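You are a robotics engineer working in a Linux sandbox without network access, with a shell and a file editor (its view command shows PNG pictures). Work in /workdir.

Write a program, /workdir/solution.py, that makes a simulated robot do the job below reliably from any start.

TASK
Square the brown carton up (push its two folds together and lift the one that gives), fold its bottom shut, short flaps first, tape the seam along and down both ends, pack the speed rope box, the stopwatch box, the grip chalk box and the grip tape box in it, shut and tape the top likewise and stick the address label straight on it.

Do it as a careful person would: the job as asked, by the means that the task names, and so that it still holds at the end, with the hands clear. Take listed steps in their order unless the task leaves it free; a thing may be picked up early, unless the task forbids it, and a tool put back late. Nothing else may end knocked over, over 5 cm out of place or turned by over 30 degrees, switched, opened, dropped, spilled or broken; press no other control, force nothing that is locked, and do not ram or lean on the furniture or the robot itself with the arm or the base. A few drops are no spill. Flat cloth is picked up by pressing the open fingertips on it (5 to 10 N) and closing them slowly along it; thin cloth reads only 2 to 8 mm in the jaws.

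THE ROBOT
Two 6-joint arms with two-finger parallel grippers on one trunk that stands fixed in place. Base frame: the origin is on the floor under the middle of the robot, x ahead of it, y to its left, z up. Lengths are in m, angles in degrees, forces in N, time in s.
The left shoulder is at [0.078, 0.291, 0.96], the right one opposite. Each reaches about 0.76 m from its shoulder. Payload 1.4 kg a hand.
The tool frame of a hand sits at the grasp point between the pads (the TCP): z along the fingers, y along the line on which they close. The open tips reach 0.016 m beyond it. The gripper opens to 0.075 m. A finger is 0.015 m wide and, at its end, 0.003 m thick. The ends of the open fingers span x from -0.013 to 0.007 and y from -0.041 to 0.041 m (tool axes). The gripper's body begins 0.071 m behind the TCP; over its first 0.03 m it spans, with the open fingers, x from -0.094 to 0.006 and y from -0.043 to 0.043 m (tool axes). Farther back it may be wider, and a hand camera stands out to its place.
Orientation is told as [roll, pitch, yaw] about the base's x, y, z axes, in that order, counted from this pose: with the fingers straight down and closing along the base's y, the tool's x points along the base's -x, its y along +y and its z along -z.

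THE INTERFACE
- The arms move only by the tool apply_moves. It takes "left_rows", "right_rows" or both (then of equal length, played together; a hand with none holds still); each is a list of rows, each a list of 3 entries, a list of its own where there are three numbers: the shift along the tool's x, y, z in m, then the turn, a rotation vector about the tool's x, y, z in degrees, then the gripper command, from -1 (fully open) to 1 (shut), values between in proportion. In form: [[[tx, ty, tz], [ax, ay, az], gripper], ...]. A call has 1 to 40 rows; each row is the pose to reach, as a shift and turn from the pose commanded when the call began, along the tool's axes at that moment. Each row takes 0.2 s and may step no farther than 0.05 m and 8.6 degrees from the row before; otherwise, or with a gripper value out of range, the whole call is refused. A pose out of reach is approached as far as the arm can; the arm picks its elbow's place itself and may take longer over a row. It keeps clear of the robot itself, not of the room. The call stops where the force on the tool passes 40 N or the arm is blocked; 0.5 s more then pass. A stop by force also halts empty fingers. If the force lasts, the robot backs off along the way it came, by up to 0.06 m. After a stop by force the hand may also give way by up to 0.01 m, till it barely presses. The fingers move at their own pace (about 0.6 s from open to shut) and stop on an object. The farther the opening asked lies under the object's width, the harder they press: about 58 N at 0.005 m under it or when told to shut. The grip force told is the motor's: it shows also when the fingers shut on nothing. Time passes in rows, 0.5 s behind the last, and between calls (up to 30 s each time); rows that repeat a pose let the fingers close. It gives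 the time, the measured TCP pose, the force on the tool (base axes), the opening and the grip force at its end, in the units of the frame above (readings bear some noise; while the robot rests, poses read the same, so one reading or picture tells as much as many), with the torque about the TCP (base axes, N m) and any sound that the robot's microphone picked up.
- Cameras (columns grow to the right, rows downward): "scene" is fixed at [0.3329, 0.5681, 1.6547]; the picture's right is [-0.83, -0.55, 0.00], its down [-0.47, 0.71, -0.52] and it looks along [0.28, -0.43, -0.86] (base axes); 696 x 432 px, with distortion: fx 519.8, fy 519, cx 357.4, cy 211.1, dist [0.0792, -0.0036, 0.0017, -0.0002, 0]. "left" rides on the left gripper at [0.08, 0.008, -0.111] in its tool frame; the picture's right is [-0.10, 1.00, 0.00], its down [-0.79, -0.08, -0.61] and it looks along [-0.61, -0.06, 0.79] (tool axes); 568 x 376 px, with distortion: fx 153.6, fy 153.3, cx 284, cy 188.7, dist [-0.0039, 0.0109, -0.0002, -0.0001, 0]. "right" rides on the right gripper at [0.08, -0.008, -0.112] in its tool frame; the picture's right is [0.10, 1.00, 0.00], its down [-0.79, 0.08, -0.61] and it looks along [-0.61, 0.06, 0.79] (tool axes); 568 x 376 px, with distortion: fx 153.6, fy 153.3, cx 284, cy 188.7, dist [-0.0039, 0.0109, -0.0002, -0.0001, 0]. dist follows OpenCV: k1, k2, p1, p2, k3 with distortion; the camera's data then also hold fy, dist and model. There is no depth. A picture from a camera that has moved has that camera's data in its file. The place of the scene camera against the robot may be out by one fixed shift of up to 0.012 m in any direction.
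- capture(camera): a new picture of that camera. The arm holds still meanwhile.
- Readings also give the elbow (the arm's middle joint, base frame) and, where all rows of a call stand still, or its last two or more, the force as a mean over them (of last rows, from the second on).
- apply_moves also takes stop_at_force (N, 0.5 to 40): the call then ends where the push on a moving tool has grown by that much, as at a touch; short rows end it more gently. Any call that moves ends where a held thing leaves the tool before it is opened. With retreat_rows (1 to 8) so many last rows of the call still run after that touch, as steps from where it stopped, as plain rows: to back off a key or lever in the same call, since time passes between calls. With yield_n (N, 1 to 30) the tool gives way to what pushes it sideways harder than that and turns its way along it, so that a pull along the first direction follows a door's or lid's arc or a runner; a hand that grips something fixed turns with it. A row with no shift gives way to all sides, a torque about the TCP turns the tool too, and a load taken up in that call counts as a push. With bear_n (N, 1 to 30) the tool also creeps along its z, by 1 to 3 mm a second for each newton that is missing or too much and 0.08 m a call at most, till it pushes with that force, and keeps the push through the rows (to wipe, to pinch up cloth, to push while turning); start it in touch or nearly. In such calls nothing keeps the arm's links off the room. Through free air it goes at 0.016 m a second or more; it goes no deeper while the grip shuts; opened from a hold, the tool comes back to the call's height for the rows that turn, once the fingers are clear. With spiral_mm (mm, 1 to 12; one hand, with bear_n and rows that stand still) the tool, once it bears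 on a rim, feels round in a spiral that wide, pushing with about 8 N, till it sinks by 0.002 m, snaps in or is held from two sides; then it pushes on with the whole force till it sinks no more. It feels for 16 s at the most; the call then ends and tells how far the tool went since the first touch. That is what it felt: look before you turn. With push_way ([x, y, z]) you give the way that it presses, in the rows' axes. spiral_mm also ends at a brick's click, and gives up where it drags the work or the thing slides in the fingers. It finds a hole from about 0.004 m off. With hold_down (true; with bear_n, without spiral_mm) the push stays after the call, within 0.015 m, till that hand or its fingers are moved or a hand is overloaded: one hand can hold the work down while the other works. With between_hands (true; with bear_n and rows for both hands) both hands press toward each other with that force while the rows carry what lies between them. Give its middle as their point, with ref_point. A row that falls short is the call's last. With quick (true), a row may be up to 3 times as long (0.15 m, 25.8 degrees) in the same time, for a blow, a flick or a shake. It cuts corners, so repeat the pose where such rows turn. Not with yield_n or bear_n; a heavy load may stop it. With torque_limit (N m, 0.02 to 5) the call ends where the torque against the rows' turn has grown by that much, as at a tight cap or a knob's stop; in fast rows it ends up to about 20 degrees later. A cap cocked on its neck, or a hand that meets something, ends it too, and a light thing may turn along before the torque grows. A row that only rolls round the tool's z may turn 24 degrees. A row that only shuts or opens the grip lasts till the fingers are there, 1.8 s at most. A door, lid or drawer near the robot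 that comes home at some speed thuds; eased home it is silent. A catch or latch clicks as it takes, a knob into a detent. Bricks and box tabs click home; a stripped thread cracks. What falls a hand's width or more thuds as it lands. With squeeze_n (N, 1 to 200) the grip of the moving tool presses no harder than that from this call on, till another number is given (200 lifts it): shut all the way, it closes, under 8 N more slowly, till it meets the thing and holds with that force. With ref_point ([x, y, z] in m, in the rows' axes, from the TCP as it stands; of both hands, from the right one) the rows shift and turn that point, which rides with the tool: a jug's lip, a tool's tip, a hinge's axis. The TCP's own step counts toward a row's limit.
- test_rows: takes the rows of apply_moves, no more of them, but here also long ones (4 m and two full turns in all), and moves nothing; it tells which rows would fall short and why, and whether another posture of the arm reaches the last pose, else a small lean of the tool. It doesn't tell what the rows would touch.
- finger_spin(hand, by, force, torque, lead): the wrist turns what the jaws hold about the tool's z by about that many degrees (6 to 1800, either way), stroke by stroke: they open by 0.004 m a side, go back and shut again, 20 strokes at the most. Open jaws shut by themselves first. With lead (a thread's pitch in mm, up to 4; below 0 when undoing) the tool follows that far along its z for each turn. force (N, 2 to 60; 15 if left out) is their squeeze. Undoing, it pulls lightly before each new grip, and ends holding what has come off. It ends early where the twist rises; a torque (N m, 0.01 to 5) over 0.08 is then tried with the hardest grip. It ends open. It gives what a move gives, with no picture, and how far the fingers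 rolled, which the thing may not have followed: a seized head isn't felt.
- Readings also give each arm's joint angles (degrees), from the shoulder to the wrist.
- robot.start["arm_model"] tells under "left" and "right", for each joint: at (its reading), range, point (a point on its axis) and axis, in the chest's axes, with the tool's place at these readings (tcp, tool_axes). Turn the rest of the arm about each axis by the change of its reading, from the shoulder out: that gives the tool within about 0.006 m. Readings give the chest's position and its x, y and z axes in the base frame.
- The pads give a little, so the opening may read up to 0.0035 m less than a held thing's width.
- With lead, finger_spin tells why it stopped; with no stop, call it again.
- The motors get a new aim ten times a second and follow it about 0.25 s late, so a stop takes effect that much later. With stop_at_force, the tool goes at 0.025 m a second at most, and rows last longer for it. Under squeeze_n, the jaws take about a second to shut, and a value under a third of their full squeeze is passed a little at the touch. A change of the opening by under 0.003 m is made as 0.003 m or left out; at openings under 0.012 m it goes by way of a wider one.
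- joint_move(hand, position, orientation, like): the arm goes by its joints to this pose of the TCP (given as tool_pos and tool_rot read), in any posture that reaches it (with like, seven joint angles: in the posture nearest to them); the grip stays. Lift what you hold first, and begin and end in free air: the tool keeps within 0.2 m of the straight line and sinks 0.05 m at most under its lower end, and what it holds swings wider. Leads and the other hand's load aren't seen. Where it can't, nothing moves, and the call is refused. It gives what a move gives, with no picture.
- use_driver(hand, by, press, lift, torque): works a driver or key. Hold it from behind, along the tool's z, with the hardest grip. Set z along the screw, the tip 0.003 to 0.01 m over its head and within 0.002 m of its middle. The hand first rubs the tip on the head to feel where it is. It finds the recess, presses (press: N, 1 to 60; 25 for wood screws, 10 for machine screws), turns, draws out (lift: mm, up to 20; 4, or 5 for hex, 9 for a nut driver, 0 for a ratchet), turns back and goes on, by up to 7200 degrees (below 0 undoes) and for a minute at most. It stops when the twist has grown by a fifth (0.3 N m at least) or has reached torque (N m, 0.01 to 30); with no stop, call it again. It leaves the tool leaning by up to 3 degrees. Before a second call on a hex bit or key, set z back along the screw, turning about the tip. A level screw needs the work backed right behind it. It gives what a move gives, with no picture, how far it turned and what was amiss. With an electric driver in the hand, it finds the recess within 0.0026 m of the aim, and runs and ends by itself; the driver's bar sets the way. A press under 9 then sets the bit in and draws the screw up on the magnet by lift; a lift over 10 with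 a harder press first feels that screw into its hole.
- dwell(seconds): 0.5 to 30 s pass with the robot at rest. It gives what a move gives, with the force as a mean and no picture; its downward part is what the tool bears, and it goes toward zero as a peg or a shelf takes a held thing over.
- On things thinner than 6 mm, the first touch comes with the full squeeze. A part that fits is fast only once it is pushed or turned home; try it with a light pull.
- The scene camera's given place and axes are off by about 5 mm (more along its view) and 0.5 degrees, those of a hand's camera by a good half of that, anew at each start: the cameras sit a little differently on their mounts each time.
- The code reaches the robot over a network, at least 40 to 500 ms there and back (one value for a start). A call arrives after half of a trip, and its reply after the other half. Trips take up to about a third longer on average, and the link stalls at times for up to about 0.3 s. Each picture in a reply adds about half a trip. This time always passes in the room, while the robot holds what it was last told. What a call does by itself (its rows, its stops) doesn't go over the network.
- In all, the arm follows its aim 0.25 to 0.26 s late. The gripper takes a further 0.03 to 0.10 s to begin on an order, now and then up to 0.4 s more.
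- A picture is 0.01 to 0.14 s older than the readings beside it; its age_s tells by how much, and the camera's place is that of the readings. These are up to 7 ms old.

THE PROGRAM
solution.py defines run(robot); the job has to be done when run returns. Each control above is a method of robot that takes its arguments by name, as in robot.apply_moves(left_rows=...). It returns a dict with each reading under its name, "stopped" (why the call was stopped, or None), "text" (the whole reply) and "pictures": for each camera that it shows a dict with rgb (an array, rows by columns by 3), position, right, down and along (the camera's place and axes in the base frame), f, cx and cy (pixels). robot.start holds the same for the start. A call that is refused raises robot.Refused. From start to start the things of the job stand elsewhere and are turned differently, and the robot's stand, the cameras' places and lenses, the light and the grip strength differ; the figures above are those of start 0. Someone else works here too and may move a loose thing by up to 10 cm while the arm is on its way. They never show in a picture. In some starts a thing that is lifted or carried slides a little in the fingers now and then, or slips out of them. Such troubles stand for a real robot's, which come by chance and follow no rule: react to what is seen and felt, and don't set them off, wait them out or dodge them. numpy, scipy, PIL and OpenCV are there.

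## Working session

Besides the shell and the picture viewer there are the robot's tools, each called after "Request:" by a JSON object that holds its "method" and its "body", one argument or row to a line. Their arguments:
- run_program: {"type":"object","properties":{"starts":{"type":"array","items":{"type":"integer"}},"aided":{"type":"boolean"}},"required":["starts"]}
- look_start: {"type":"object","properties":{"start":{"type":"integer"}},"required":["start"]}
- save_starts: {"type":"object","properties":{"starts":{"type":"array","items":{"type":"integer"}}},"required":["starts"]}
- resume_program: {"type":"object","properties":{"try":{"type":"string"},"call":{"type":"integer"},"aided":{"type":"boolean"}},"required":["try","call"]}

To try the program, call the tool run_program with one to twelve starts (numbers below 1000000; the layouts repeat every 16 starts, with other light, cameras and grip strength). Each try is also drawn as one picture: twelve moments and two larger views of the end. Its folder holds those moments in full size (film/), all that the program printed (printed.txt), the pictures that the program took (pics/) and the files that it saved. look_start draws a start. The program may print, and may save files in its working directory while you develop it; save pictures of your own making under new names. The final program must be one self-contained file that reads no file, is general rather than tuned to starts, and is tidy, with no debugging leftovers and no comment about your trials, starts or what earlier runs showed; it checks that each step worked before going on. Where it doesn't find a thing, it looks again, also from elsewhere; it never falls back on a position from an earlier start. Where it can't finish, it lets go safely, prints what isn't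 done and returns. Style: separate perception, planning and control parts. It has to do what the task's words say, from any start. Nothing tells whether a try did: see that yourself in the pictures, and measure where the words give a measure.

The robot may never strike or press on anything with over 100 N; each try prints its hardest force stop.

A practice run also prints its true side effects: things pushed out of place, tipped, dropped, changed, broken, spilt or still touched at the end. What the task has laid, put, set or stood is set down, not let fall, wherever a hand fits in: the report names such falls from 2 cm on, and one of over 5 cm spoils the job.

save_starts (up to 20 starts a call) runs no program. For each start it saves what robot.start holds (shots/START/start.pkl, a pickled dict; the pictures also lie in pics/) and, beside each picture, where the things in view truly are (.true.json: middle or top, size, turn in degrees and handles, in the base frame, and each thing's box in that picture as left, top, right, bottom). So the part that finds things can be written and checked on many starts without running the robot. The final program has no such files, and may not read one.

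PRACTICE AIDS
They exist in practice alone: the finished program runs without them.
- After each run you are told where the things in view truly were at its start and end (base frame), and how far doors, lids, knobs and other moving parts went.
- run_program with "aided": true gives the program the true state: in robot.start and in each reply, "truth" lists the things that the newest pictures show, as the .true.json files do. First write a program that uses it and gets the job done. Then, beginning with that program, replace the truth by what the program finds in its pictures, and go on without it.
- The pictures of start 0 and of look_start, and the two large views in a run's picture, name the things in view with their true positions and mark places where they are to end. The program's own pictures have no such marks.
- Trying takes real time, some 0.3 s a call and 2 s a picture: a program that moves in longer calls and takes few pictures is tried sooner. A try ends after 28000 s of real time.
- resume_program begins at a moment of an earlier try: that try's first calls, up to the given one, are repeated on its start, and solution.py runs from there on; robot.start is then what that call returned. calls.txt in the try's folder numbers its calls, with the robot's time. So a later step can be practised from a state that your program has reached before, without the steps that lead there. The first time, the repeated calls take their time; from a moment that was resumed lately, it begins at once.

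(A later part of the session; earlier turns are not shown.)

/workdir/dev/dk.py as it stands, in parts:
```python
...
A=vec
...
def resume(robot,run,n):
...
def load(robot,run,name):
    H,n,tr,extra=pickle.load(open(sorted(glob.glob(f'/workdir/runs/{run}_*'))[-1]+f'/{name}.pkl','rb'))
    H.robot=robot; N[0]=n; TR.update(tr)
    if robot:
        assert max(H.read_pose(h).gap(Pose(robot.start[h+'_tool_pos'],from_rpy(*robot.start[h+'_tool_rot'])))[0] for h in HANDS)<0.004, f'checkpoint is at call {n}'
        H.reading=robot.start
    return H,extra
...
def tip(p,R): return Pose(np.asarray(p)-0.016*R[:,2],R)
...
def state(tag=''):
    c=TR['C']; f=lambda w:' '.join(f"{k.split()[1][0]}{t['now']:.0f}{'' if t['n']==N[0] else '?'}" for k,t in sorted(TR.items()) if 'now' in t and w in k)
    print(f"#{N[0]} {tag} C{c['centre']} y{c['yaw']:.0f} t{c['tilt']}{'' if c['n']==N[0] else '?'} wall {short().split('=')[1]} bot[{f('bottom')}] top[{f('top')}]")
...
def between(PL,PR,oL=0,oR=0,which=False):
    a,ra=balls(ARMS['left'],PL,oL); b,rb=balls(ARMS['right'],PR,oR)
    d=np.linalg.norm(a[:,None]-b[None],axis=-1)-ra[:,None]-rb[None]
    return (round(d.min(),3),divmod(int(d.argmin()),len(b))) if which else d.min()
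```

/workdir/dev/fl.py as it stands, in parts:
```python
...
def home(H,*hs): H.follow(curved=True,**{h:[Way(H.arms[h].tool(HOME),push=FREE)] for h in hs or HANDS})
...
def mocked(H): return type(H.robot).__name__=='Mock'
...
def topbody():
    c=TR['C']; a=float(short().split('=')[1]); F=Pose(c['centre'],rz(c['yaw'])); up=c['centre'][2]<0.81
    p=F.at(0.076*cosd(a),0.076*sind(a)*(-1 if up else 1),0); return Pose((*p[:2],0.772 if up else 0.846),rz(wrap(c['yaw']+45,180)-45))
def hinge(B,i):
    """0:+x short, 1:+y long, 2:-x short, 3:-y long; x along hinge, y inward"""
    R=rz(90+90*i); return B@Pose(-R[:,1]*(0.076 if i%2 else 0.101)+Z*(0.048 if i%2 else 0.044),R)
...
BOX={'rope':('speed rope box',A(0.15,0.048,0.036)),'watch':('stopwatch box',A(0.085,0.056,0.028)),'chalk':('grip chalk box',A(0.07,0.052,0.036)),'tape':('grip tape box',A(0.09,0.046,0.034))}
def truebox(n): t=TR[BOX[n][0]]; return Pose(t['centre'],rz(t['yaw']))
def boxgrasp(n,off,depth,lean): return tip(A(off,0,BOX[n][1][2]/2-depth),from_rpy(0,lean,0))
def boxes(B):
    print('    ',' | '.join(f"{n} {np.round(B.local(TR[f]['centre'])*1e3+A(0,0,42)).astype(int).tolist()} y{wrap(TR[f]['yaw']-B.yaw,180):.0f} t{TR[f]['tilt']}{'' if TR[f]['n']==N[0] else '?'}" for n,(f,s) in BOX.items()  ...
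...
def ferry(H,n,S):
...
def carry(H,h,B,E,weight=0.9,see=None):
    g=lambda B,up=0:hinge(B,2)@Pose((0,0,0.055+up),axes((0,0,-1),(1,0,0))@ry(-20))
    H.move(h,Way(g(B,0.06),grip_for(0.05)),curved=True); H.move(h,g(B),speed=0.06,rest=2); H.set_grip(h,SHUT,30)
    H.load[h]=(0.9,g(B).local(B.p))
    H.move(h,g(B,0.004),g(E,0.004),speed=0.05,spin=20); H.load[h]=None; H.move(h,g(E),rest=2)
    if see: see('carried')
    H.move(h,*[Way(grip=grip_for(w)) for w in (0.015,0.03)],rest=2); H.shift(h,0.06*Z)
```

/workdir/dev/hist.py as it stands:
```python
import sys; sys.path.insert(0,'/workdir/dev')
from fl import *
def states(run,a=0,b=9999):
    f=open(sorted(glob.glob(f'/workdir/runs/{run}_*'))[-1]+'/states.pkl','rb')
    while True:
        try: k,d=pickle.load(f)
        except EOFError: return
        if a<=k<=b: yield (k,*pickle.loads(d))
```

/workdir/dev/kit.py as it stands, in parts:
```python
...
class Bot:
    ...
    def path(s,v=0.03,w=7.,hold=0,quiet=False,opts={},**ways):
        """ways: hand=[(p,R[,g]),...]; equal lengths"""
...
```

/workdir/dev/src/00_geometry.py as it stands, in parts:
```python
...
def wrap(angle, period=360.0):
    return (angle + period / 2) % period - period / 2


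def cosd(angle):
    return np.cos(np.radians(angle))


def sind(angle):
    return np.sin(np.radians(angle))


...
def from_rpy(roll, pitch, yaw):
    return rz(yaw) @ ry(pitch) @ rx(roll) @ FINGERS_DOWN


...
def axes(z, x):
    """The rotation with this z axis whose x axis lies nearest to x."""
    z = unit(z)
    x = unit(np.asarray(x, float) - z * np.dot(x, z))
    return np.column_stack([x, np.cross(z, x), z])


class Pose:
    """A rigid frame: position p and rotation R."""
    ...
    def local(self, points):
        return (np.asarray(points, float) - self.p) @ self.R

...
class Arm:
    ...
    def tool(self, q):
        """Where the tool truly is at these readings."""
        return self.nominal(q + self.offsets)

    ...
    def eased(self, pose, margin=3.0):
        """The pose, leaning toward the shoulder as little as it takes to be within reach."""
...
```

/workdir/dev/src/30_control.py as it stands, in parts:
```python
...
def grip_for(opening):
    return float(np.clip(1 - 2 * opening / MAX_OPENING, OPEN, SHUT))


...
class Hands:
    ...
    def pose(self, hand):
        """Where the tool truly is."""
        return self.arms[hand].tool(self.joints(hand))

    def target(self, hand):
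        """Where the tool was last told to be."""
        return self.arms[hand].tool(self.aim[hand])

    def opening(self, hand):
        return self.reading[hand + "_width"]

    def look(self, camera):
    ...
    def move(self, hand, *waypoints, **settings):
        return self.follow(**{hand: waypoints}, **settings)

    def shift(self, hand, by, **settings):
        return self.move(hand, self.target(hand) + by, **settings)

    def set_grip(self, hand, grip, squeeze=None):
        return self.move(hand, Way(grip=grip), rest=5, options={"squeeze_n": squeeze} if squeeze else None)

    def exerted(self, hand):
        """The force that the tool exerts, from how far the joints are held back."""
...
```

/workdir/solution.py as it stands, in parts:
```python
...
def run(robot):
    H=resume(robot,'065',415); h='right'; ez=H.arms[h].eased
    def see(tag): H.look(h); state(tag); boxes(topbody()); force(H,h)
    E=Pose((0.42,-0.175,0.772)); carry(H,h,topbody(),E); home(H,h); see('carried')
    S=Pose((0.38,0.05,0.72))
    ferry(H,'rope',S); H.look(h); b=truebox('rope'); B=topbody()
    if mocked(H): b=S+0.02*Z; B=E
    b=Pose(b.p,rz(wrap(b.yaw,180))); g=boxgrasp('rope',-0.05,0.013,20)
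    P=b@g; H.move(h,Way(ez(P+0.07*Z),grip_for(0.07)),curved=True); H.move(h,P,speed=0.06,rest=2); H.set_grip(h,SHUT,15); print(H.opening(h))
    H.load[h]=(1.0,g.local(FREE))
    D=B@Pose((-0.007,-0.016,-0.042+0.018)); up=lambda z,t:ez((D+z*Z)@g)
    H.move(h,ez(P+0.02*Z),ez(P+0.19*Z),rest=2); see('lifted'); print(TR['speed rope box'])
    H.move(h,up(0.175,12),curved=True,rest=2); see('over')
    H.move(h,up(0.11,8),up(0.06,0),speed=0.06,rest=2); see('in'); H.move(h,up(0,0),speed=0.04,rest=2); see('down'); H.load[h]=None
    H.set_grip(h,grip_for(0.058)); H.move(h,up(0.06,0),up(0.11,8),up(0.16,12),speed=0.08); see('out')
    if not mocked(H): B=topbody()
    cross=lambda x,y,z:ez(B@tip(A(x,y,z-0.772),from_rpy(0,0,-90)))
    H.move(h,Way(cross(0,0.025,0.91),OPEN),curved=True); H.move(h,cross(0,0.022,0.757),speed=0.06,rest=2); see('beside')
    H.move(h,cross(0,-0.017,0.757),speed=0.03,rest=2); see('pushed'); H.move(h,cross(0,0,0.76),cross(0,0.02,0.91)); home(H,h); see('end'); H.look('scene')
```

Request:
{"method": "resume_program", "body": {
  "try": "065_start9",
  "call": 415,
  "aided": true
}}

```text
start 9: the program crashed; ended at 802 s after 21 calls; force stops 0; side effects: pp carton back top is still touched; picture: runs/066_start9/film.png
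truly, at the start (base frame, m): brown carton middle [0.385, 0.005, 0.724], turned -90.0 degrees; speed rope box middle [0.447, 0.346, 0.738], turned 101.0 degrees; brown carton inside top [0.343, 0.005, 0.8], turned -90.0 degrees; stopwatch box middle [0.315, 0.2, 0.734], turned 3.0 degrees; grip chalk box middle [0.476, 0.181, 0.738], turned 15.0 degrees; grip tape box middle [0.598, 0.126, 0.737], turned -85.0 degrees; address label middle [0.586, -0.26, 0.795], turned -90.0 degrees; red tape gun middle [0.414, -0.426, 0.749], turned 10.0 degrees; brown carton left bottom flap middle [0.303, 0.03, 0.73], turned to 0.0 degrees (shut 90.0, open 0.0); brown carton left wall middle [0.385, 0.03, 0.73], turned to 2.0 degrees (shut 90.0, open 0.0); brown carton front bottom flap middle [0.299, 0.005, 0.724], turned to 0.0 degrees (shut 90.0, open 0.0); brown carton left top flap middle [0.467, 0.03, 0.73], turned to 0.0 degrees (shut 90.0, open 0.0); brown carton front top flap middle [0.471, 0.005, 0.724], turned to 0.0 degrees (shut 90.0, open 0.0); brown carton right bottom flap middle [0.303, -0.17, 0.726], turned to -0.0 degrees (shut 90.0, open 0.0); game ball middle [0.305, -0.715, 0.733], turned 90.0 degrees; brown carton right wall middle [0.385, -0.17, 0.726], turned to 2.0 degrees (shut 90.0, open 0.0)
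truly, at the end (base frame, m): brown carton middle [0.435, -0.185, 0.841], turned -164.0 degrees; speed rope box middle [0.38, 0.061, 0.74], turned 0.0 degrees; brown carton inside top [0.423, -0.141, 0.766], turned -164.0 degrees; stopwatch box middle [0.315, 0.2, 0.734], turned 3.0 degrees; grip chalk box middle [0.476, 0.181, 0.738], turned 15.0 degrees; grip tape box middle [0.598, 0.126, 0.737], turned -85.0 degrees; brown carton back top flap middle [0.377, 0.001, 0.808], turned to -58.0 degrees (shut 90.0, open 0.0); brown carton back wall middle [0.393, -0.059, 0.765], turned to 92.6 degrees (shut 90.0, open 0.0); brown carton right top flap middle [0.305, -0.11, 0.874], turned to -0.3 degrees (shut 90.0, open 0.0); brown carton back bottom flap middle [0.409, -0.114, 0.742], turned to 90.0 degrees (shut 90.0, open 0.0); brown carton right wall middle [0.316, -0.149, 0.803], turned to 87.4 degrees (shut 90.0, open 0.0); brown carton left top flap middle [0.501, -0.055, 0.874], turned to -0.0 degrees (shut 90.0, open 0.0); brown carton right bottom flap middle [0.359, -0.159, 0.763], turned to 89.7 degrees (shut 90.0, open 0.0); brown carton left wall middle [0.512, -0.095, 0.803], turned to 87.4 degrees (shut 90.0, open 0.0); brown carton left bottom flap middle [0.482, -0.128, 0.765], turned to 89.7 degrees (shut 90.0, open 0.0); brown carton front bottom flap middle [0.433, -0.177, 0.78], turned to 90.0 degrees (shut 90.0, open 0.0)
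truly, parts that move: brown carton left bottom flap turns from 90 (shut) to 0 (open) degrees: 0 at the start, 0 to 89.8 on the way, 89.7 at the end; brown carton left wall turns from 90 (shut) to 0 (open) degrees: 2 at the start, 2 to 87.4 on the way, 87.4 at the end; brown carton front bottom flap turns from 90 (shut) to 0 (open) degrees: 0 at the start, 0 to 90 on the way, 90 at the end; brown carton left top flap turns from 90 (shut) to 0 (open) degrees: 0 at the start, 0 to 0 on the way, -0 at the end; brown carton front top flap turns from 90 (shut) to 0 (open) degrees: 0 at the start, -94.7 to 0.3 on the way, -49.8 at the end; brown carton right bottom flap turns from 90 (shut) to 0 (open) degrees: -0 at the start, -0 to 89.8 on the way, 89.7 at the end; brown carton right wall turns from 90 (shut) to 0 (open) degrees: 2 at the start, 2 to 87.4 on the way, 87.4 at the end; brown carton right top flap turns from 90 (shut) to 0 (open) degrees: 0.3 at the start, -2.5 to 0.3 on the way, -0.3 at the end
#424 carried C[0.417, -0.256, 0.772] y178 t90 wall 87.4 bot[b90? f90 l90? r90?] top[b-54 f-50 l-0 r-0]
     
      F [[0.1, 0.1, 0.8]] err [[-3.0, -2.0, -2.0]]
  grab left 0.047 13.4
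  weight [ 0.3 -0.3  0.6]
   !! 430 apply_moves stopped in row 8 (left hand): the held thing left the tool; the commanded pose is now the measured one ['stopped in row 8 (left hand): the held thing left the tool; the commanded pose is now the measured one']
Traceback (most recent call last):
  File "solution.py", line 11, in run
    P=b@g; H.move(h,Way(ez(P+0.07*Z),grip_for(0.07)),curved=True); H.move(h,P,speed=0.06,rest=2); H.set_grip(h,SHUT,15); print(H.opening(h))
                                                                   ~~~~~~^^^^^^^^^^^^^^^^^^^^^^^
  File "/workdir/dev/src/30_control.py", line 166, in move
    return self.follow(**{hand: waypoints}, **settings)
           ~~~~~~~~~~~^^^^^^^^^^^^^^^^^^^^^^^^^^^^^^^^^
  File "/workdir/dev/src/30_control.py", line 145, in follow
    q = self.reach(hand, pose) if way.pose else q_before
        ~~~~~~~~~~^^^^^^^^^^^^
  File "/workdir/dev/src/30_control.py", line 162, in reach
    raise Failed(f"the {hand} hand cannot reach {np.round(pose.p, 3).tolist()}")
sol.Failed: the right hand cannot reach [0.335, 0.061, 0.76]
```

```bash
cd /workdir; sed -n 425,440p runs/066_start9/calls.txt | cut -c1-200; python3 - <<'E'
import sys; sys.path.insert(0,'/workdir/dev')
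from hist import *
for k,H,tr,keep in states('066',427,436): print(k,H.reading['clock'],[ (np.round(H.pose(h).p,3).tolist(),H.opening(h)) for h in HANDS],tr['speed rope box']['centre'],tr['C']['centre'])
E
ls runs/066_start9/film
```

```text
425 773.3 s apply_moves
426 775.6 s apply_moves
427 779.1 s apply_moves
428 781.3 s apply_moves
429 785.8 s apply_moves
430 788.7 s apply_moves
431 789.8 s joint_move
432 791.7 s apply_moves
433 793.3 s apply_moves
434 797.4 s apply_moves
435 797.6 s capture
436 801.8 s apply_moves
427 779.1 [([0.445, 0.346, 0.749], 0.047), ([0.416, -0.267, 1.011], 0.0299)] [0.45, 0.347, 0.738] [0.417, -0.256, 0.772]
428 781.3 [([0.445, 0.347, 0.82], 0.047), ([0.416, -0.267, 1.012], 0.0299)] [0.449, 0.348, 0.807] [0.417, -0.256, 0.772]
429 785.8 [([0.378, 0.05, 0.82], 0.047), ([0.417, -0.268, 1.012], 0.0299)] [0.383, 0.055, 0.806] [0.417, -0.256, 0.772]
430 788.7 [([0.379, 0.048, 0.771], 0.0273), ([0.417, -0.267, 1.012], 0.0299)] [0.38, 0.061, 0.74] [0.417, -0.256, 0.772]
431 789.8 [([0.379, 0.047, 0.773], 0.0122), ([0.417, -0.267, 1.012], 0.0299)] [0.38, 0.061, 0.74] [0.417, -0.256, 0.772]
432 791.7 [([0.38, 0.048, 0.773], 0.0661), ([0.417, -0.267, 1.012], 0.0299)] [0.38, 0.061, 0.74] [0.417, -0.256, 0.772]
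433 793.3 [([0.38, 0.047, 0.843], 0.0661), ([0.417, -0.267, 1.012], 0.0299)] [0.38, 0.061, 0.74] [0.417, -0.256, 0.772]
434 797.4 [([0.4, 0.389, 1.012], 0.0661), ([0.417, -0.267, 1.012], 0.0299)] [0.38, 0.061, 0.74] [0.417, -0.256, 0.772]
435 797.4 [([0.4, 0.389, 1.012], 0.0661), ([0.417, -0.267, 1.012], 0.0299)] [0.38, 0.061, 0.74] [0.417, -0.256, 0.772]
436 801.8 [([0.399, 0.389, 1.011], 0.0661), ([0.326, 0.061, 0.829], 0.0699)] [0.38, 0.061, 0.74] [0.435, -0.185, 0.841]
00_721s.png
01_721s.png
02_746s.png
03_746s.png
04_746s.png
05_746s.png
06_786s.png
07_786s.png
08_786s.png
09_786s.png
10_802s.png
11_802s.png
```

```bash
cd /workdir; python3 - <<'E'
s=open('solution.py').read()
s=s.replace("H=resume(robot,'065',415)","H=resume(robot,'066',435)").replace("    E=Pose((0.42,-0.175,0.772)); carry(H,h,topbody(),E); home(H,h); see('carried')\n","").replace("ferry(H,'rope',S); H.look(h); ","").replace("    if mocked(H): b=S+0.02*Z; B=E\n","")
s=s.replace("g=boxgrasp('rope',-0.05,0.013,20)","g=boxgrasp('rope',-0.05,0.013,12); g2=boxgrasp('rope',-0.05,0.013,20)").replace("H.move(h,Way(ez(P+0.07*Z),grip_for(0.07)),curved=True); H.move(h,P,speed=0.06,rest=2)","H.move(h,Way(ez(P+0.2*Z),grip_for(0.07)),curved=True); H.move(h,ez(P+0.05*Z)); H.move(h,P,speed=0.06,rest=2)").replace("ez((D+z*Z)@g)","ez((D+z*Z)@g2)")
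open('solution.py','w').write(s)
E
python3 dev/mock.py
```

```text
mock ok, calls 459 clock 842.3
```

Request:
{"method": "resume_program", "body": {
  "try": "066_start9",
  "call": 435,
  "aided": true
}}

```text
start 9: the program ran to its end; ended at 847 s after 24 calls; force stops 0; side effects: none; picture: runs/067_start9/film.png
truly, at the start (base frame, m): brown carton middle [0.385, 0.005, 0.724], turned -90.0 degrees; speed rope box middle [0.447, 0.346, 0.738], turned 101.0 degrees; brown carton inside top [0.343, 0.005, 0.8], turned -90.0 degrees; stopwatch box middle [0.315, 0.2, 0.734], turned 3.0 degrees; grip chalk box middle [0.476, 0.181, 0.738], turned 15.0 degrees; grip tape box middle [0.598, 0.126, 0.737], turned -85.0 degrees; address label middle [0.586, -0.26, 0.795], turned -90.0 degrees; red tape gun middle [0.414, -0.426, 0.749], turned 10.0 degrees; brown carton left bottom flap middle [0.303, 0.03, 0.73], turned to 0.0 degrees (shut 90.0, open 0.0); brown carton left wall middle [0.385, 0.03, 0.73], turned to 2.0 degrees (shut 90.0, open 0.0); brown carton front bottom flap middle [0.299, 0.005, 0.724], turned to 0.0 degrees (shut 90.0, open 0.0); brown carton left top flap middle [0.467, 0.03, 0.73], turned to 0.0 degrees (shut 90.0, open 0.0); brown carton front top flap middle [0.471, 0.005, 0.724], turned to 0.0 degrees (shut 90.0, open 0.0); brown carton right bottom flap middle [0.303, -0.17, 0.726], turned to -0.0 degrees (shut 90.0, open 0.0); game ball middle [0.305, -0.715, 0.733], turned 90.0 degrees; brown carton right wall middle [0.385, -0.17, 0.726], turned to 2.0 degrees (shut 90.0, open 0.0)
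truly, at the end (base frame, m): brown carton middle [0.416, -0.284, 0.772], turned 178.0 degrees; speed rope box middle [0.432, -0.232, 0.747], turned -1.0 degrees; brown carton inside top [0.419, -0.208, 0.73], turned 178.0 degrees; stopwatch box middle [0.315, 0.2, 0.734], turned 3.0 degrees; grip chalk box middle [0.476, 0.181, 0.738], turned 15.0 degrees; grip tape box middle [0.598, 0.126, 0.737], turned -85.0 degrees; address label middle [0.586, -0.26, 0.795], turned -90.0 degrees; brown carton front top flap middle [0.415, -0.313, 0.845], turned to -49.7 degrees (shut 90.0, open 0.0); brown carton left top flap middle [0.518, -0.211, 0.854], turned to -0.8 degrees (shut 90.0, open 0.0); brown carton right top flap middle [0.314, -0.204, 0.854], turned to -0.3 degrees (shut 90.0, open 0.0); brown carton back top flap middle [0.417, -0.1, 0.842], turned to -54.3 degrees (shut 90.0, open 0.0); brown carton left wall middle [0.518, -0.211, 0.772], turned to 87.4 degrees (shut 90.0, open 0.0); brown carton right wall middle [0.314, -0.204, 0.772], turned to 87.4 degrees (shut 90.0, open 0.0); brown carton back wall middle [0.415, -0.131, 0.772], turned to 92.6 degrees (shut 90.0, open 0.0); brown carton front bottom flap middle [0.418, -0.246, 0.724], turned to 90.0 degrees (shut 90.0, open 0.0); brown carton left bottom flap middle [0.479, -0.211, 0.727], turned to 89.7 degrees (shut 90.0, open 0.0)
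truly, parts that move: brown carton left bottom flap turns from 90 (shut) to 0 (open) degrees: 0 at the start, 0 to 89.7 on the way, 89.7 at the end; brown carton left wall turns from 90 (shut) to 0 (open) degrees: 2 at the start, 2 to 87.4 on the way, 87.4 at the end; brown carton front bottom flap turns from 90 (shut) to 0 (open) degrees: 0 at the start, 0 to 90 on the way, 90 at the end; brown carton left top flap turns from 90 (shut) to 0 (open) degrees: 0 at the start, -0.8 to 0 on the way, -0.8 at the end; brown carton front top flap turns from 90 (shut) to 0 (open) degrees: 0 at the start, -50 to 0 on the way, -49.7 at the end; brown carton right bottom flap turns from 90 (shut) to 0 (open) degrees: -0 at the start, -0 to 89.7 on the way, 89.7 at the end; brown carton right wall turns from 90 (shut) to 0 (open) degrees: 2 at the start, 2 to 87.4 on the way, 87.4 at the end; brown carton right top flap turns from 90 (shut) to 0 (open) degrees: 0.3 at the start, -2.5 to 0.3 on the way, -0.3 at the end
0.0478
#441 lifted C[0.417, -0.256, 0.772] y178 t90 wall 87.4 bot[b90 f90? l90 r90] top[b-54 f-50? l-0 r-0]
     
      F [[0.0, 0.4, -0.3]] err [[-1.0, -2.0, -0.0]]
{'name': 'speed rope box', 'centre': [0.377, 0.058, 0.944], 'size': [0.15, 0.048, 0.036], 'yaw': 0.0, 'tilt': 11, 'foot_top_z': [0.917, 0.972], 'n': 441}
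#443 over C[0.417, -0.256, 0.772] y178 t90 wall 87.4 bot[b90? f90 l90? r90] top[b-54 f-50 l-0 r-0]
     rope [-9, -22, 199] y0 t6
      F [[0.0, 0.6, -0.6]] err [[-2.0, -4.0, -1.0]]
#445 in C[0.417, -0.256, 0.772] y178 t90 wall 87.4 bot[b90 f90 l90 r90] top[b-54 f-50 l-0? r-0]
     rope [-5, -22, 78] y0 t11
      F [[0.1, 0.1, 1.3]] err [[1.0, -1.0, -4.0]]
   !! 446 apply_moves None ['the right forearm leant on something, up to 9 N']
#447 down C[0.421, -0.256, 0.778] y178 t90 wall 87.4 bot[b90 f90 l90 r90] top[b-54? f-50 l-0? r-0]
     rope [14, -17, 35] y0 t6
      F [[-3.4, -0.1, -2.8]] err [[23.0, 4.0, 9.0]]
   !! 448 apply_moves None ['the right forearm leant on something, up to 9 N']
   !! 449 apply_moves None ['the right forearm leant on something, up to 9 N']
#450 out C[0.418, -0.257, 0.772] y178 t90 wall 87.4 bot[b90 f90 l90? r90] top[b-54 f-50 l-1 r-0]
     rope [15, -16, 17] y0 t0
      F [[0.0, 0.2, -0.7]] err [[-2.0, -2.0, 0.0]]
#453 beside C[0.418, -0.257, 0.772] y178 t90 wall 87.4 bot[b90 f90 l90 r90] top[b-54 f-50? l-1? r-0]
     rope [15, -16, 17] y0 t0
      F [[-0.1, 0.0, 1.5]] err [[-2.0, -2.0, -2.0]]
#455 pushed C[0.416, -0.284, 0.772] y178 t90 wall 87.4 bot[b90 f90 l90 r90] top[b-54 f-50? l-1 r-0?]
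     rope [18, -23, 17] y1 t0
      F [[-0.4, -0.4, 1.2]] err [[0.0, 1.0, -0.0]]
#458 end C[0.416, -0.284, 0.772] y178 t90 wall 87.4 bot[b90? f90 l90 r90?] top[b-54 f-50 l-1 r-0]
     rope [18, -23, 17] y1 t0
      F [[-0.3, -0.1, 1.0]] err [[-0.0, -1.0, -2.0]]
```

```bash
cd /workdir
cat >> dev/fl.py <<'E'
def handle(B,up=0,w=-0.04,lam=45): return hinge(B,2)@Pose((w,0,0.056+up),axes((sind(lam),0,-cosd(lam)),(-1,0,0)))
def hold(H,B):
    h='left'; P=handle(B); H.move(h,Way(H.arms[h].eased(P+0.09*Z),grip_for(0.04)),curved=True); H.move(h,P,speed=0.06,rest=2); H.set_grip(h,SHUT,30)
def unhold(H):
    h='left'; H.move(h,*[Way(grip=grip_for(w)) for w in (0.015,0.03)],rest=2); H.shift(h,0.06*Z); H.move(h,H.arms[h].tool(A(-15,10,85,65,90,0)),curved=True)
E
cat > solution.py <<'E'
import sys; sys.path.insert(0,'/workdir/dev')
from fl import *
def run(robot):
    H=resume(robot,'067',450); h='right'; ez=H.arms[h].eased
    def see(tag): H.look(h); c=topbody(); print(f'#{N[0]}',tag,np.round(c.p[:2],3),round(c.yaw),np.round(H.exerted(h),1),np.round((H.pose(h).p-H.target(h).p)*1e3),end=''); boxes(c)
    B=topbody(); S=Pose((0.38,0.05,0.72))
    cross=lambda x,y,z:ez(B@tip(A(x,y,z-0.772),from_rpy(0,0,-90)))
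    print([between(handle(B),cross(0,y,z),0,0.075) for y,z in((0.025,0.91),(0.025,0.757),(-0.017,0.757))])
    H.move(h,Way(cross(0,0.025,0.93),OPEN),curved=True); hold(H,B); H.move(h,cross(0,0.022,0.757),speed=0.06,rest=2); see('beside')
    H.move(h,cross(0,-0.02,0.757),speed=0.03,rest=2); see('pushed'); H.move(h,cross(0,0,0.76),cross(0,0.02,0.91)); unhold(H); see('end')
    for n,x in (('chalk',0.034),('watch',-0.034),('tape',0)):
        size=BOX[n][1]; home(H,h)
        ferry(H,n,S); H.look(h); b=truebox(n); B=topbody()
        if mocked(H): b=S+0.02*Z
        b=Pose(b.p,rz(wrap(b.yaw,180))); y=0.074-size[0]/2-(0.006 if n!='tape' else 0.004); g=boxgrasp(n,min(y-0.008,0.018),0.013,0); P=b@g
        H.move(h,Way(ez(P+0.2*Z),grip_for(0.075)),curved=True); H.move(h,ez(P+0.05*Z)); H.move(h,P,speed=0.06,rest=2); H.set_grip(h,SHUT,15); print(H.opening(h))
        D=B@Pose((x,y,-0.042+size[2]/2),rz(-90))
        H.move(h,ez(P+0.03*Z),ez(P+0.19*Z)); H.move(h,ez((D+0.17*Z)@g),curved=True); H.move(h,ez((D+0.11*Z)@g),ez((D+0.05*Z)@g),speed=0.08,rest=2); see('in')
        H.move(h,D@g,speed=0.04,rest=2); see('down'); H.set_grip(h,grip_for(size[1]+0.01)); H.shift(h,0.03*Z)
        if x:
            s=np.sign(x); H.move(h,Way(cross(-s*0.008,0.012,0.78),SHUT),rest=3); H.move(h,cross(-s*0.008,0.012,0.749),speed=0.05,rest=2)
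            H.move(h,*[Way(cross(-s*0.008*(1-t),0.012,0.749),grip_for(0.075*t)) for t in (0.2,0.4,0.6,0.8,1)],rest=3); see('shoved'); H.move(h,Way(grip=grip_for(0.05)))
        H.move(h,cross(0,0.01,0.8),cross(0,0.01,0.92)); see('out')
    H.look('scene'); state()
E
python3 dev/mock.py -v | head -3
```

```text
mock ok, calls 549 clock 1039.2
[np.float64(0.0003701981989247538), np.float64(0.028888924658254746), np.float64(0.03498613320305423)]
#456 beside [ 0.417 -0.181] -2 [-0.5 -0.1  4.4] [ -5.  -7. -12.]     rope [15, -16, 17] y0 t0?
```

```bash
cd /workdir; python3 - <<'E'
s=open('solution.py').read()
s=s.replace("hold(H,B); H.move(h,cross(0,0.022,0.757),speed=0.06,rest=2); see('beside')","H.move(h,cross(0,0.022,0.757),speed=0.06,rest=2); hold(H,B); see('beside')")
s=s.replace("H.move(h,cross(0,0,0.76),cross(0,0.02,0.91)); unhold(H);","H.move(h,cross(0,0,0.76)); unhold(H); H.move(h,cross(0,0.02,0.91));")
s=s.replace("print([between(handle(B),cross(0,y,z),0,0.075) for y,z in((0.025,0.91),(0.025,0.757),(-0.017,0.757))])","print([between(H.arms['left'].eased(handle(B)+u*Z),cross(0,0.02,0.757),0.04,0.075) for u in(0,0.05,0.09)])")
open('solution.py','w').write(s)
E
python3 dev/mock.py -v | head -2
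```

```text
mock ok, calls 550 clock 1040.1
[np.float64(0.02078422529084676), np.float64(0.027806759388460424), np.float64(0.029156467607698806)]
```

Request:
{"method": "resume_program", "body": {
  "try": "067_start9",
  "call": 450,
  "aided": true
}}

```text
start 9: the program ran to its end; ended at 1066 s after 100 calls; force stops 0; side effects: pp watch was dropped, not set down; picture: runs/068_start9/film.png
truly, at the start (base frame, m): brown carton middle [0.385, 0.005, 0.724], turned -90.0 degrees; speed rope box middle [0.447, 0.346, 0.738], turned 101.0 degrees; brown carton inside top [0.343, 0.005, 0.8], turned -90.0 degrees; stopwatch box middle [0.315, 0.2, 0.734], turned 3.0 degrees; grip chalk box middle [0.476, 0.181, 0.738], turned 15.0 degrees; grip tape box middle [0.598, 0.126, 0.737], turned -85.0 degrees; address label middle [0.586, -0.26, 0.795], turned -90.0 degrees; red tape gun middle [0.414, -0.426, 0.749], turned 10.0 degrees; brown carton left bottom flap middle [0.303, 0.03, 0.73], turned to 0.0 degrees (shut 90.0, open 0.0); brown carton left wall middle [0.385, 0.03, 0.73], turned to 2.0 degrees (shut 90.0, open 0.0); brown carton front bottom flap middle [0.299, 0.005, 0.724], turned to 0.0 degrees (shut 90.0, open 0.0); brown carton left top flap middle [0.467, 0.03, 0.73], turned to 0.0 degrees (shut 90.0, open 0.0); brown carton front top flap middle [0.471, 0.005, 0.724], turned to 0.0 degrees (shut 90.0, open 0.0); brown carton right bottom flap middle [0.303, -0.17, 0.726], turned to -0.0 degrees (shut 90.0, open 0.0); game ball middle [0.305, -0.715, 0.733], turned 90.0 degrees; brown carton right wall middle [0.385, -0.17, 0.726], turned to 2.0 degrees (shut 90.0, open 0.0)
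truly, at the end (base frame, m): brown carton middle [0.394, -0.246, 0.772], turned 171.0 degrees; speed rope box middle [0.415, -0.2, 0.747], turned -7.0 degrees; stopwatch box middle [0.465, -0.135, 0.765], turned -7.0 degrees; grip chalk box middle [0.415, -0.137, 0.746], turned -96.0 degrees; grip tape box middle [0.396, -0.152, 0.782], turned -96.0 degrees; address label middle [0.586, -0.26, 0.795], turned -90.0 degrees; brown carton right top flap middle [0.302, -0.153, 0.854], turned to -0.4 degrees (shut 90.0, open 0.0); brown carton left top flap middle [0.504, -0.186, 0.854], turned to -0.8 degrees (shut 90.0, open 0.0); brown carton back top flap middle [0.417, -0.063, 0.843], turned to -53.9 degrees (shut 90.0, open 0.0); brown carton front top flap middle [0.389, -0.275, 0.845], turned to -49.8 degrees (shut 90.0, open 0.0); brown carton back wall middle [0.412, -0.093, 0.772], turned to 92.6 degrees (shut 90.0, open 0.0); brown carton right wall middle [0.303, -0.153, 0.772], turned to 87.4 degrees (shut 90.0, open 0.0); brown carton left wall middle [0.504, -0.186, 0.772], turned to 87.4 degrees (shut 90.0, open 0.0); brown carton back bottom flap middle [0.406, -0.131, 0.724], turned to 90.0 degrees (shut 90.0, open 0.0); brown carton front bottom flap middle [0.4, -0.208, 0.724], turned to 90.0 degrees (shut 90.0, open 0.0); brown carton right bottom flap middle [0.341, -0.158, 0.727], turned to 89.7 degrees (shut 90.0, open 0.0)
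truly, parts that move: brown carton left bottom flap turns from 90 (shut) to 0 (open) degrees: 0 at the start, 0 to 89.7 on the way, 89.7 at the end; brown carton left wall turns from 90 (shut) to 0 (open) degrees: 2 at the start, 2 to 87.4 on the way, 87.4 at the end; brown carton front bottom flap turns from 90 (shut) to 0 (open) degrees: 0 at the start, 0 to 90 on the way, 90 at the end; brown carton left top flap turns from 90 (shut) to 0 (open) degrees: 0 at the start, -0.8 to 0 on the way, -0.8 at the end; brown carton front top flap turns from 90 (shut) to 0 (open) degrees: 0 at the start, -69.4 to 0 on the way, -49.8 at the end; brown carton right bottom flap turns from 90 (shut) to 0 (open) degrees: -0 at the start, -0 to 89.7 on the way, 89.7 at the end; brown carton right wall turns from 90 (shut) to 0 (open) degrees: 2 at the start, 2 to 87.4 on the way, 87.4 at the end; brown carton right top flap turns from 90 (shut) to 0 (open) degrees: -0.3 at the start, -0.4 to 0.3 on the way, -0.4 at the end
[np.float64(0.02078422529084676), np.float64(0.027806759388460424), np.float64(0.029156467607698806)]
#456 beside [ 0.417 -0.185] -5 [-0.2 -0.   1.8] [-2. -2. -3.]     rope [16, -16, 17] y0 t0
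#458 pushed [ 0.415 -0.195] -6 [-0.  -1.6  0.7] [1. 8. 5.]     rope [19, -21, 17] y3 t0
#464 end [ 0.415 -0.195] -6 [-0.1  0.2  0.2] [ 0. -1.  0.]     rope [19, -21, 17] y3 t0
  grab left 0.0516 9.7
  weight [-0.1  0.1  1.4]
0.0516
#483 in [ 0.415 -0.195] -6 [-0.   0.6  0.2] [-1. -4. -4.]     rope [19, -21, 17] y3 t0 | chalk [34, 26, 69] y87 t1
#485 down [ 0.415 -0.195] -6 [  2.9   1.8 -12.3] [-1.  4. 23.]     rope [18, -18, 20] y3 t9 | chalk [32, 34, 48] y-90 t10
#491 shoved [ 0.4   -0.175] -10 [ 0.3  2.7 -5.2] [ 9. -7. 11.]     rope [17, -26, 17] y3 t0 | chalk [-5, 31, 34] y64 t33
#494 out [ 0.402 -0.174] -9 [-0.1  0.8  0.1] [-0. -5. -1.]     rope [16, -27, 17] y3 t0 | chalk [-4, 31, 34] y66 t34
  grab left 0.0548 14.5
  weight [ 0.1 -0.2  0.9]
0.0551
#513 in [ 0.402 -0.174] -9 [ 0.2  2.3 -6. ] [ 8. -4.  8.]     rope [16, -27, 17] y3 t0 | watch [-23, 20, 78] y87 t4 | chalk [5, 34, 32] y81 t33
#515 down [ 0.403 -0.17 ] -10 [  2.3   5.  -16.4] [10. -6. 18.]     rope [16, -27, 17] y3 t0 | watch [-21, 7, 75] y89 t47 | chalk [6, 36, 31] y86 t32
#521 shoved [ 0.403 -0.17 ] -10 [ 0.6  1.6 -6. ] [ 7. -0. 13.]     rope [16, -28, 17] y3 t0 | watch [7, 13, 49] y-87 t1 | chalk [6, 34, 16] y-86 t5
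#524 out [ 0.401 -0.17 ] -9 [-0.   0.4  0.1] [-1. -3. -1.]     rope [17, -27, 17] y2 t0 | watch [-2, 9, 204] y-90 t6 | chalk [8, 35, 16] y-86 t5
  grab left 0.0452 9.7
  weight [-0.1  0.9  0.8]
0.0449
#543 in [ 0.402 -0.17 ] -9 [ 0.4  0.6 -0. ] [-3. -3. -3.]     rope [17, -27, 17] y2 t0 | watch [55, 45, 36] y4 t144 | chalk [7, 35, 16] y-86 t5 | tape [-4, 17, 76] y-90 t1
#545 down [ 0.402 -0.17 ] -9 [  3.5   3.4 -13.6] [-9. -1. 18.]     rope [17, -27, 17] y2 t0 | watch [56, 45, 35] y2 t146 | chalk [7, 35, 16] y-87 t5 | tape [-10, 17, 51] y-89 t0
#549 out [ 0.402 -0.17 ] -9 [-0.1  0.3 -0.3] [ 1. -1.  0.]     rope [17, -27, 17] y2 t0 | watch [56, 45, 35] y2 t146 | chalk [7, 35, 16] y-87 t5 | tape [-9, 17, 52] y-87 t1
#550  C[0.394, -0.246, 0.772] y171 t90 wall 87.4 bot[b90 f90 l90? r90] top[b-54 f-50 l-1 r-0]
```

```bash
cd /workdir
cat > solution.py <<'E'
import sys; sys.path.insert(0,'/workdir/dev')
from fl import *
def run(robot):
    H=resume(robot,'066',435); h='right'; ez=H.arms[h].eased
    def see(tag): H.look(h); c=topbody(); print(f'#{N[0]}',tag,np.round(c.p[:2],3),round(c.yaw),np.round(H.exerted(h),1),np.round((H.pose(h).p-H.target(h).p)*1e3),end=''); boxes(c)
    b=truebox('rope'); B=topbody(); b=Pose(b.p,rz(wrap(b.yaw,180))); g=boxgrasp('rope',-0.052,0.011,12)
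    P=b@g; H.move(h,Way(ez(P+0.2*Z),grip_for(0.07)),curved=True); H.move(h,ez(P+0.05*Z)); H.move(h,P,speed=0.06,rest=2); H.set_grip(h,SHUT,15)
    H.load[h]=(1.0,g.local(FREE))
    D=B@Pose((-0.008,0.02,-0.043+0.018+0.006),ry(2)); up=lambda z:ez((D+z*Z)@g)
    H.move(h,ez(P+0.02*Z),ez(P+0.19*Z)); H.move(h,up(0.17),curved=True)
    H.move(h,up(0.11),up(0.05),speed=0.06,rest=2); see('in'); H.move(h,up(0.012),speed=0.04,rest=2); see('low'); H.move(h,up(0),speed=0.04,rest=2); see('down'); H.load[h]=None
    H.set_grip(h,grip_for(0.056)); H.move(h,up(0.06),up(0.11),up(0.16),speed=0.08); see('out')
    B=topbody(); cross=lambda x,y,z:ez(B@tip(A(x,y,z-0.772),from_rpy(0,0,-90)))
    H.move(h,Way(cross(0,-0.01,0.93),OPEN),curved=True); H.move(h,cross(0,-0.012,0.8),B@tip(A(0,-0.02,-0.017),from_rpy(0,-10,-90)),speed=0.06,rest=2); see('beside')
    H.move(h,cross(0,0.005,0.754),speed=0.03,rest=2); see('pushed'); H.move(h,cross(0,0.024,0.754),speed=0.03,rest=2); see('pushed')
E
python3 dev/mock.py
```

```text
mock ok, calls 457 clock 837.3
```

Request:
{"method": "resume_program", "body": {
  "try": "066_start9",
  "call": 435,
  "aided": true
}}

```text
start 9: the program ran to its end; ended at 841 s after 22 calls; force stops 0; side effects: pp rope is still touched; picture: runs/069_start9/film.png
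truly, at the start (base frame, m): brown carton middle [0.385, 0.005, 0.724], turned -90.0 degrees; speed rope box middle [0.447, 0.346, 0.738], turned 101.0 degrees; brown carton inside top [0.343, 0.005, 0.8], turned -90.0 degrees; stopwatch box middle [0.315, 0.2, 0.734], turned 3.0 degrees; grip chalk box middle [0.476, 0.181, 0.738], turned 15.0 degrees; grip tape box middle [0.598, 0.126, 0.737], turned -85.0 degrees; address label middle [0.586, -0.26, 0.795], turned -90.0 degrees; red tape gun middle [0.414, -0.426, 0.749], turned 10.0 degrees; brown carton left bottom flap middle [0.303, 0.03, 0.73], turned to 0.0 degrees (shut 90.0, open 0.0); brown carton left wall middle [0.385, 0.03, 0.73], turned to 2.0 degrees (shut 90.0, open 0.0); brown carton front bottom flap middle [0.299, 0.005, 0.724], turned to 0.0 degrees (shut 90.0, open 0.0); brown carton left top flap middle [0.467, 0.03, 0.73], turned to 0.0 degrees (shut 90.0, open 0.0); brown carton front top flap middle [0.471, 0.005, 0.724], turned to 0.0 degrees (shut 90.0, open 0.0); brown carton right bottom flap middle [0.303, -0.17, 0.726], turned to -0.0 degrees (shut 90.0, open 0.0); game ball middle [0.305, -0.715, 0.733], turned 90.0 degrees; brown carton right wall middle [0.385, -0.17, 0.726], turned to 2.0 degrees (shut 90.0, open 0.0)
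truly, at the end (base frame, m): brown carton middle [0.418, -0.256, 0.772], turned 178.0 degrees; speed rope box middle [0.406, -0.135, 0.747], turned -2.0 degrees; brown carton inside top [0.421, -0.179, 0.73], turned 178.0 degrees; stopwatch box middle [0.315, 0.2, 0.734], turned 3.0 degrees; grip chalk box middle [0.476, 0.181, 0.738], turned 15.0 degrees; grip tape box middle [0.598, 0.126, 0.737], turned -85.0 degrees; address label middle [0.586, -0.26, 0.795], turned -90.0 degrees; brown carton back bottom flap middle [0.416, -0.141, 0.724], turned to 90.0 degrees (shut 90.0, open 0.0); brown carton back wall middle [0.417, -0.102, 0.772], turned to 92.6 degrees (shut 90.0, open 0.0); brown carton front bottom flap middle [0.419, -0.218, 0.724], turned to 90.0 degrees (shut 90.0, open 0.0); brown carton right bottom flap middle [0.354, -0.175, 0.727], turned to 89.7 degrees (shut 90.0, open 0.0); brown carton left bottom flap middle [0.481, -0.183, 0.727], turned to 89.7 degrees (shut 90.0, open 0.0); brown carton right wall middle [0.316, -0.175, 0.772], turned to 87.4 degrees (shut 90.0, open 0.0); brown carton left wall middle [0.519, -0.183, 0.772], turned to 87.4 degrees (shut 90.0, open 0.0); brown carton back top flap middle [0.419, -0.071, 0.842], turned to -54.4 degrees (shut 90.0, open 0.0); brown carton right top flap middle [0.316, -0.175, 0.854], turned to -0.3 degrees (shut 90.0, open 0.0)
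truly, parts that move: brown carton left bottom flap turns from 90 (shut) to 0 (open) degrees: 0 at the start, 0 to 89.7 on the way, 89.7 at the end; brown carton left wall turns from 90 (shut) to 0 (open) degrees: 2 at the start, 2 to 87.4 on the way, 87.4 at the end; brown carton front bottom flap turns from 90 (shut) to 0 (open) degrees: 0 at the start, 0 to 90 on the way, 90 at the end; brown carton left top flap turns from 90 (shut) to 0 (open) degrees: 0 at the start, -0.7 to 0 on the way, -0.7 at the end; brown carton front top flap turns from 90 (shut) to 0 (open) degrees: 0 at the start, -67.5 to 0 on the way, -67.5 at the end; brown carton right bottom flap turns from 90 (shut) to 0 (open) degrees: -0 at the start, -0 to 89.7 on the way, 89.7 at the end; brown carton right wall turns from 90 (shut) to 0 (open) degrees: 2 at the start, 2 to 87.4 on the way, 87.4 at the end; brown carton right top flap turns from 90 (shut) to 0 (open) degrees: -0.3 at the start, -0.3 to -0.3 on the way, -0.3 at the end
#443 in [ 0.416 -0.18 ] -2 [ 0.3 -0.   2.3] [ 1. -0. -3.]     rope [-17, 14, 62] y0 t27
#445 low [ 0.416 -0.18 ] -2 [0.  0.2 0. ] [-0. -1.  0.]     rope [-12, 15, 35] y0 t14
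#447 down [ 0.417 -0.18 ] -2 [-0.3  0.1 -0.2] [3. 0. 2.]     rope [-8, 16, 29] y0 t9
#450 out [ 0.417 -0.18 ] -2 [0.3 0.4 0.4] [-2. -2. -0.]     rope [-10, 16, 17] y0 t0
#453 beside [ 0.417 -0.18 ] -2 [ 0.2  0.2 -0.2] [-2. -1. -1.]     rope [-10, 16, 17] y0 t0
#455 pushed [ 0.417 -0.18 ] -2 [ 0.6  3.2 -1.7] [ -3. -13.  -2.]     rope [-10, 19, 17] y0 t0
#457 pushed [ 0.417 -0.18 ] -2 [ 0.6  0.9 -0.9] [-5. -4. -1.]     rope [-13, 45, 17] y0 t0
```

```bash
cd /workdir; ls runs/069_start9/film runs/069_start9/pics | tail -32 | tr '\n' ' '; python3 - <<'E'
import cv2
im=cv2.imread('/workdir/runs/069_start9/film.png'); print(im.shape)
h,w=im.shape[:2]; cv2.imwrite('/workdir/v/a.png',im[int(h*0.55):])
E
```

```text
runs/069_start9/film: 00_797s.png 01_797s.png 02_797s.png 03_839s.png 04_839s.png 05_839s.png 06_839s.png 07_839s.png 08_839s.png 09_841s.png 10_841s.png 11_841s.png  runs/069_start9/pics: 498_right.json 498_right.png 506_right.json 506_right.png 508_right.json 508_right.png 510_right.json 510_right.png 513_right.json 513_right.png 516_right.json 516_right.png 518_right.json 518_right.png 521_right.json 521_right.png (1000, 1280, 3)
```

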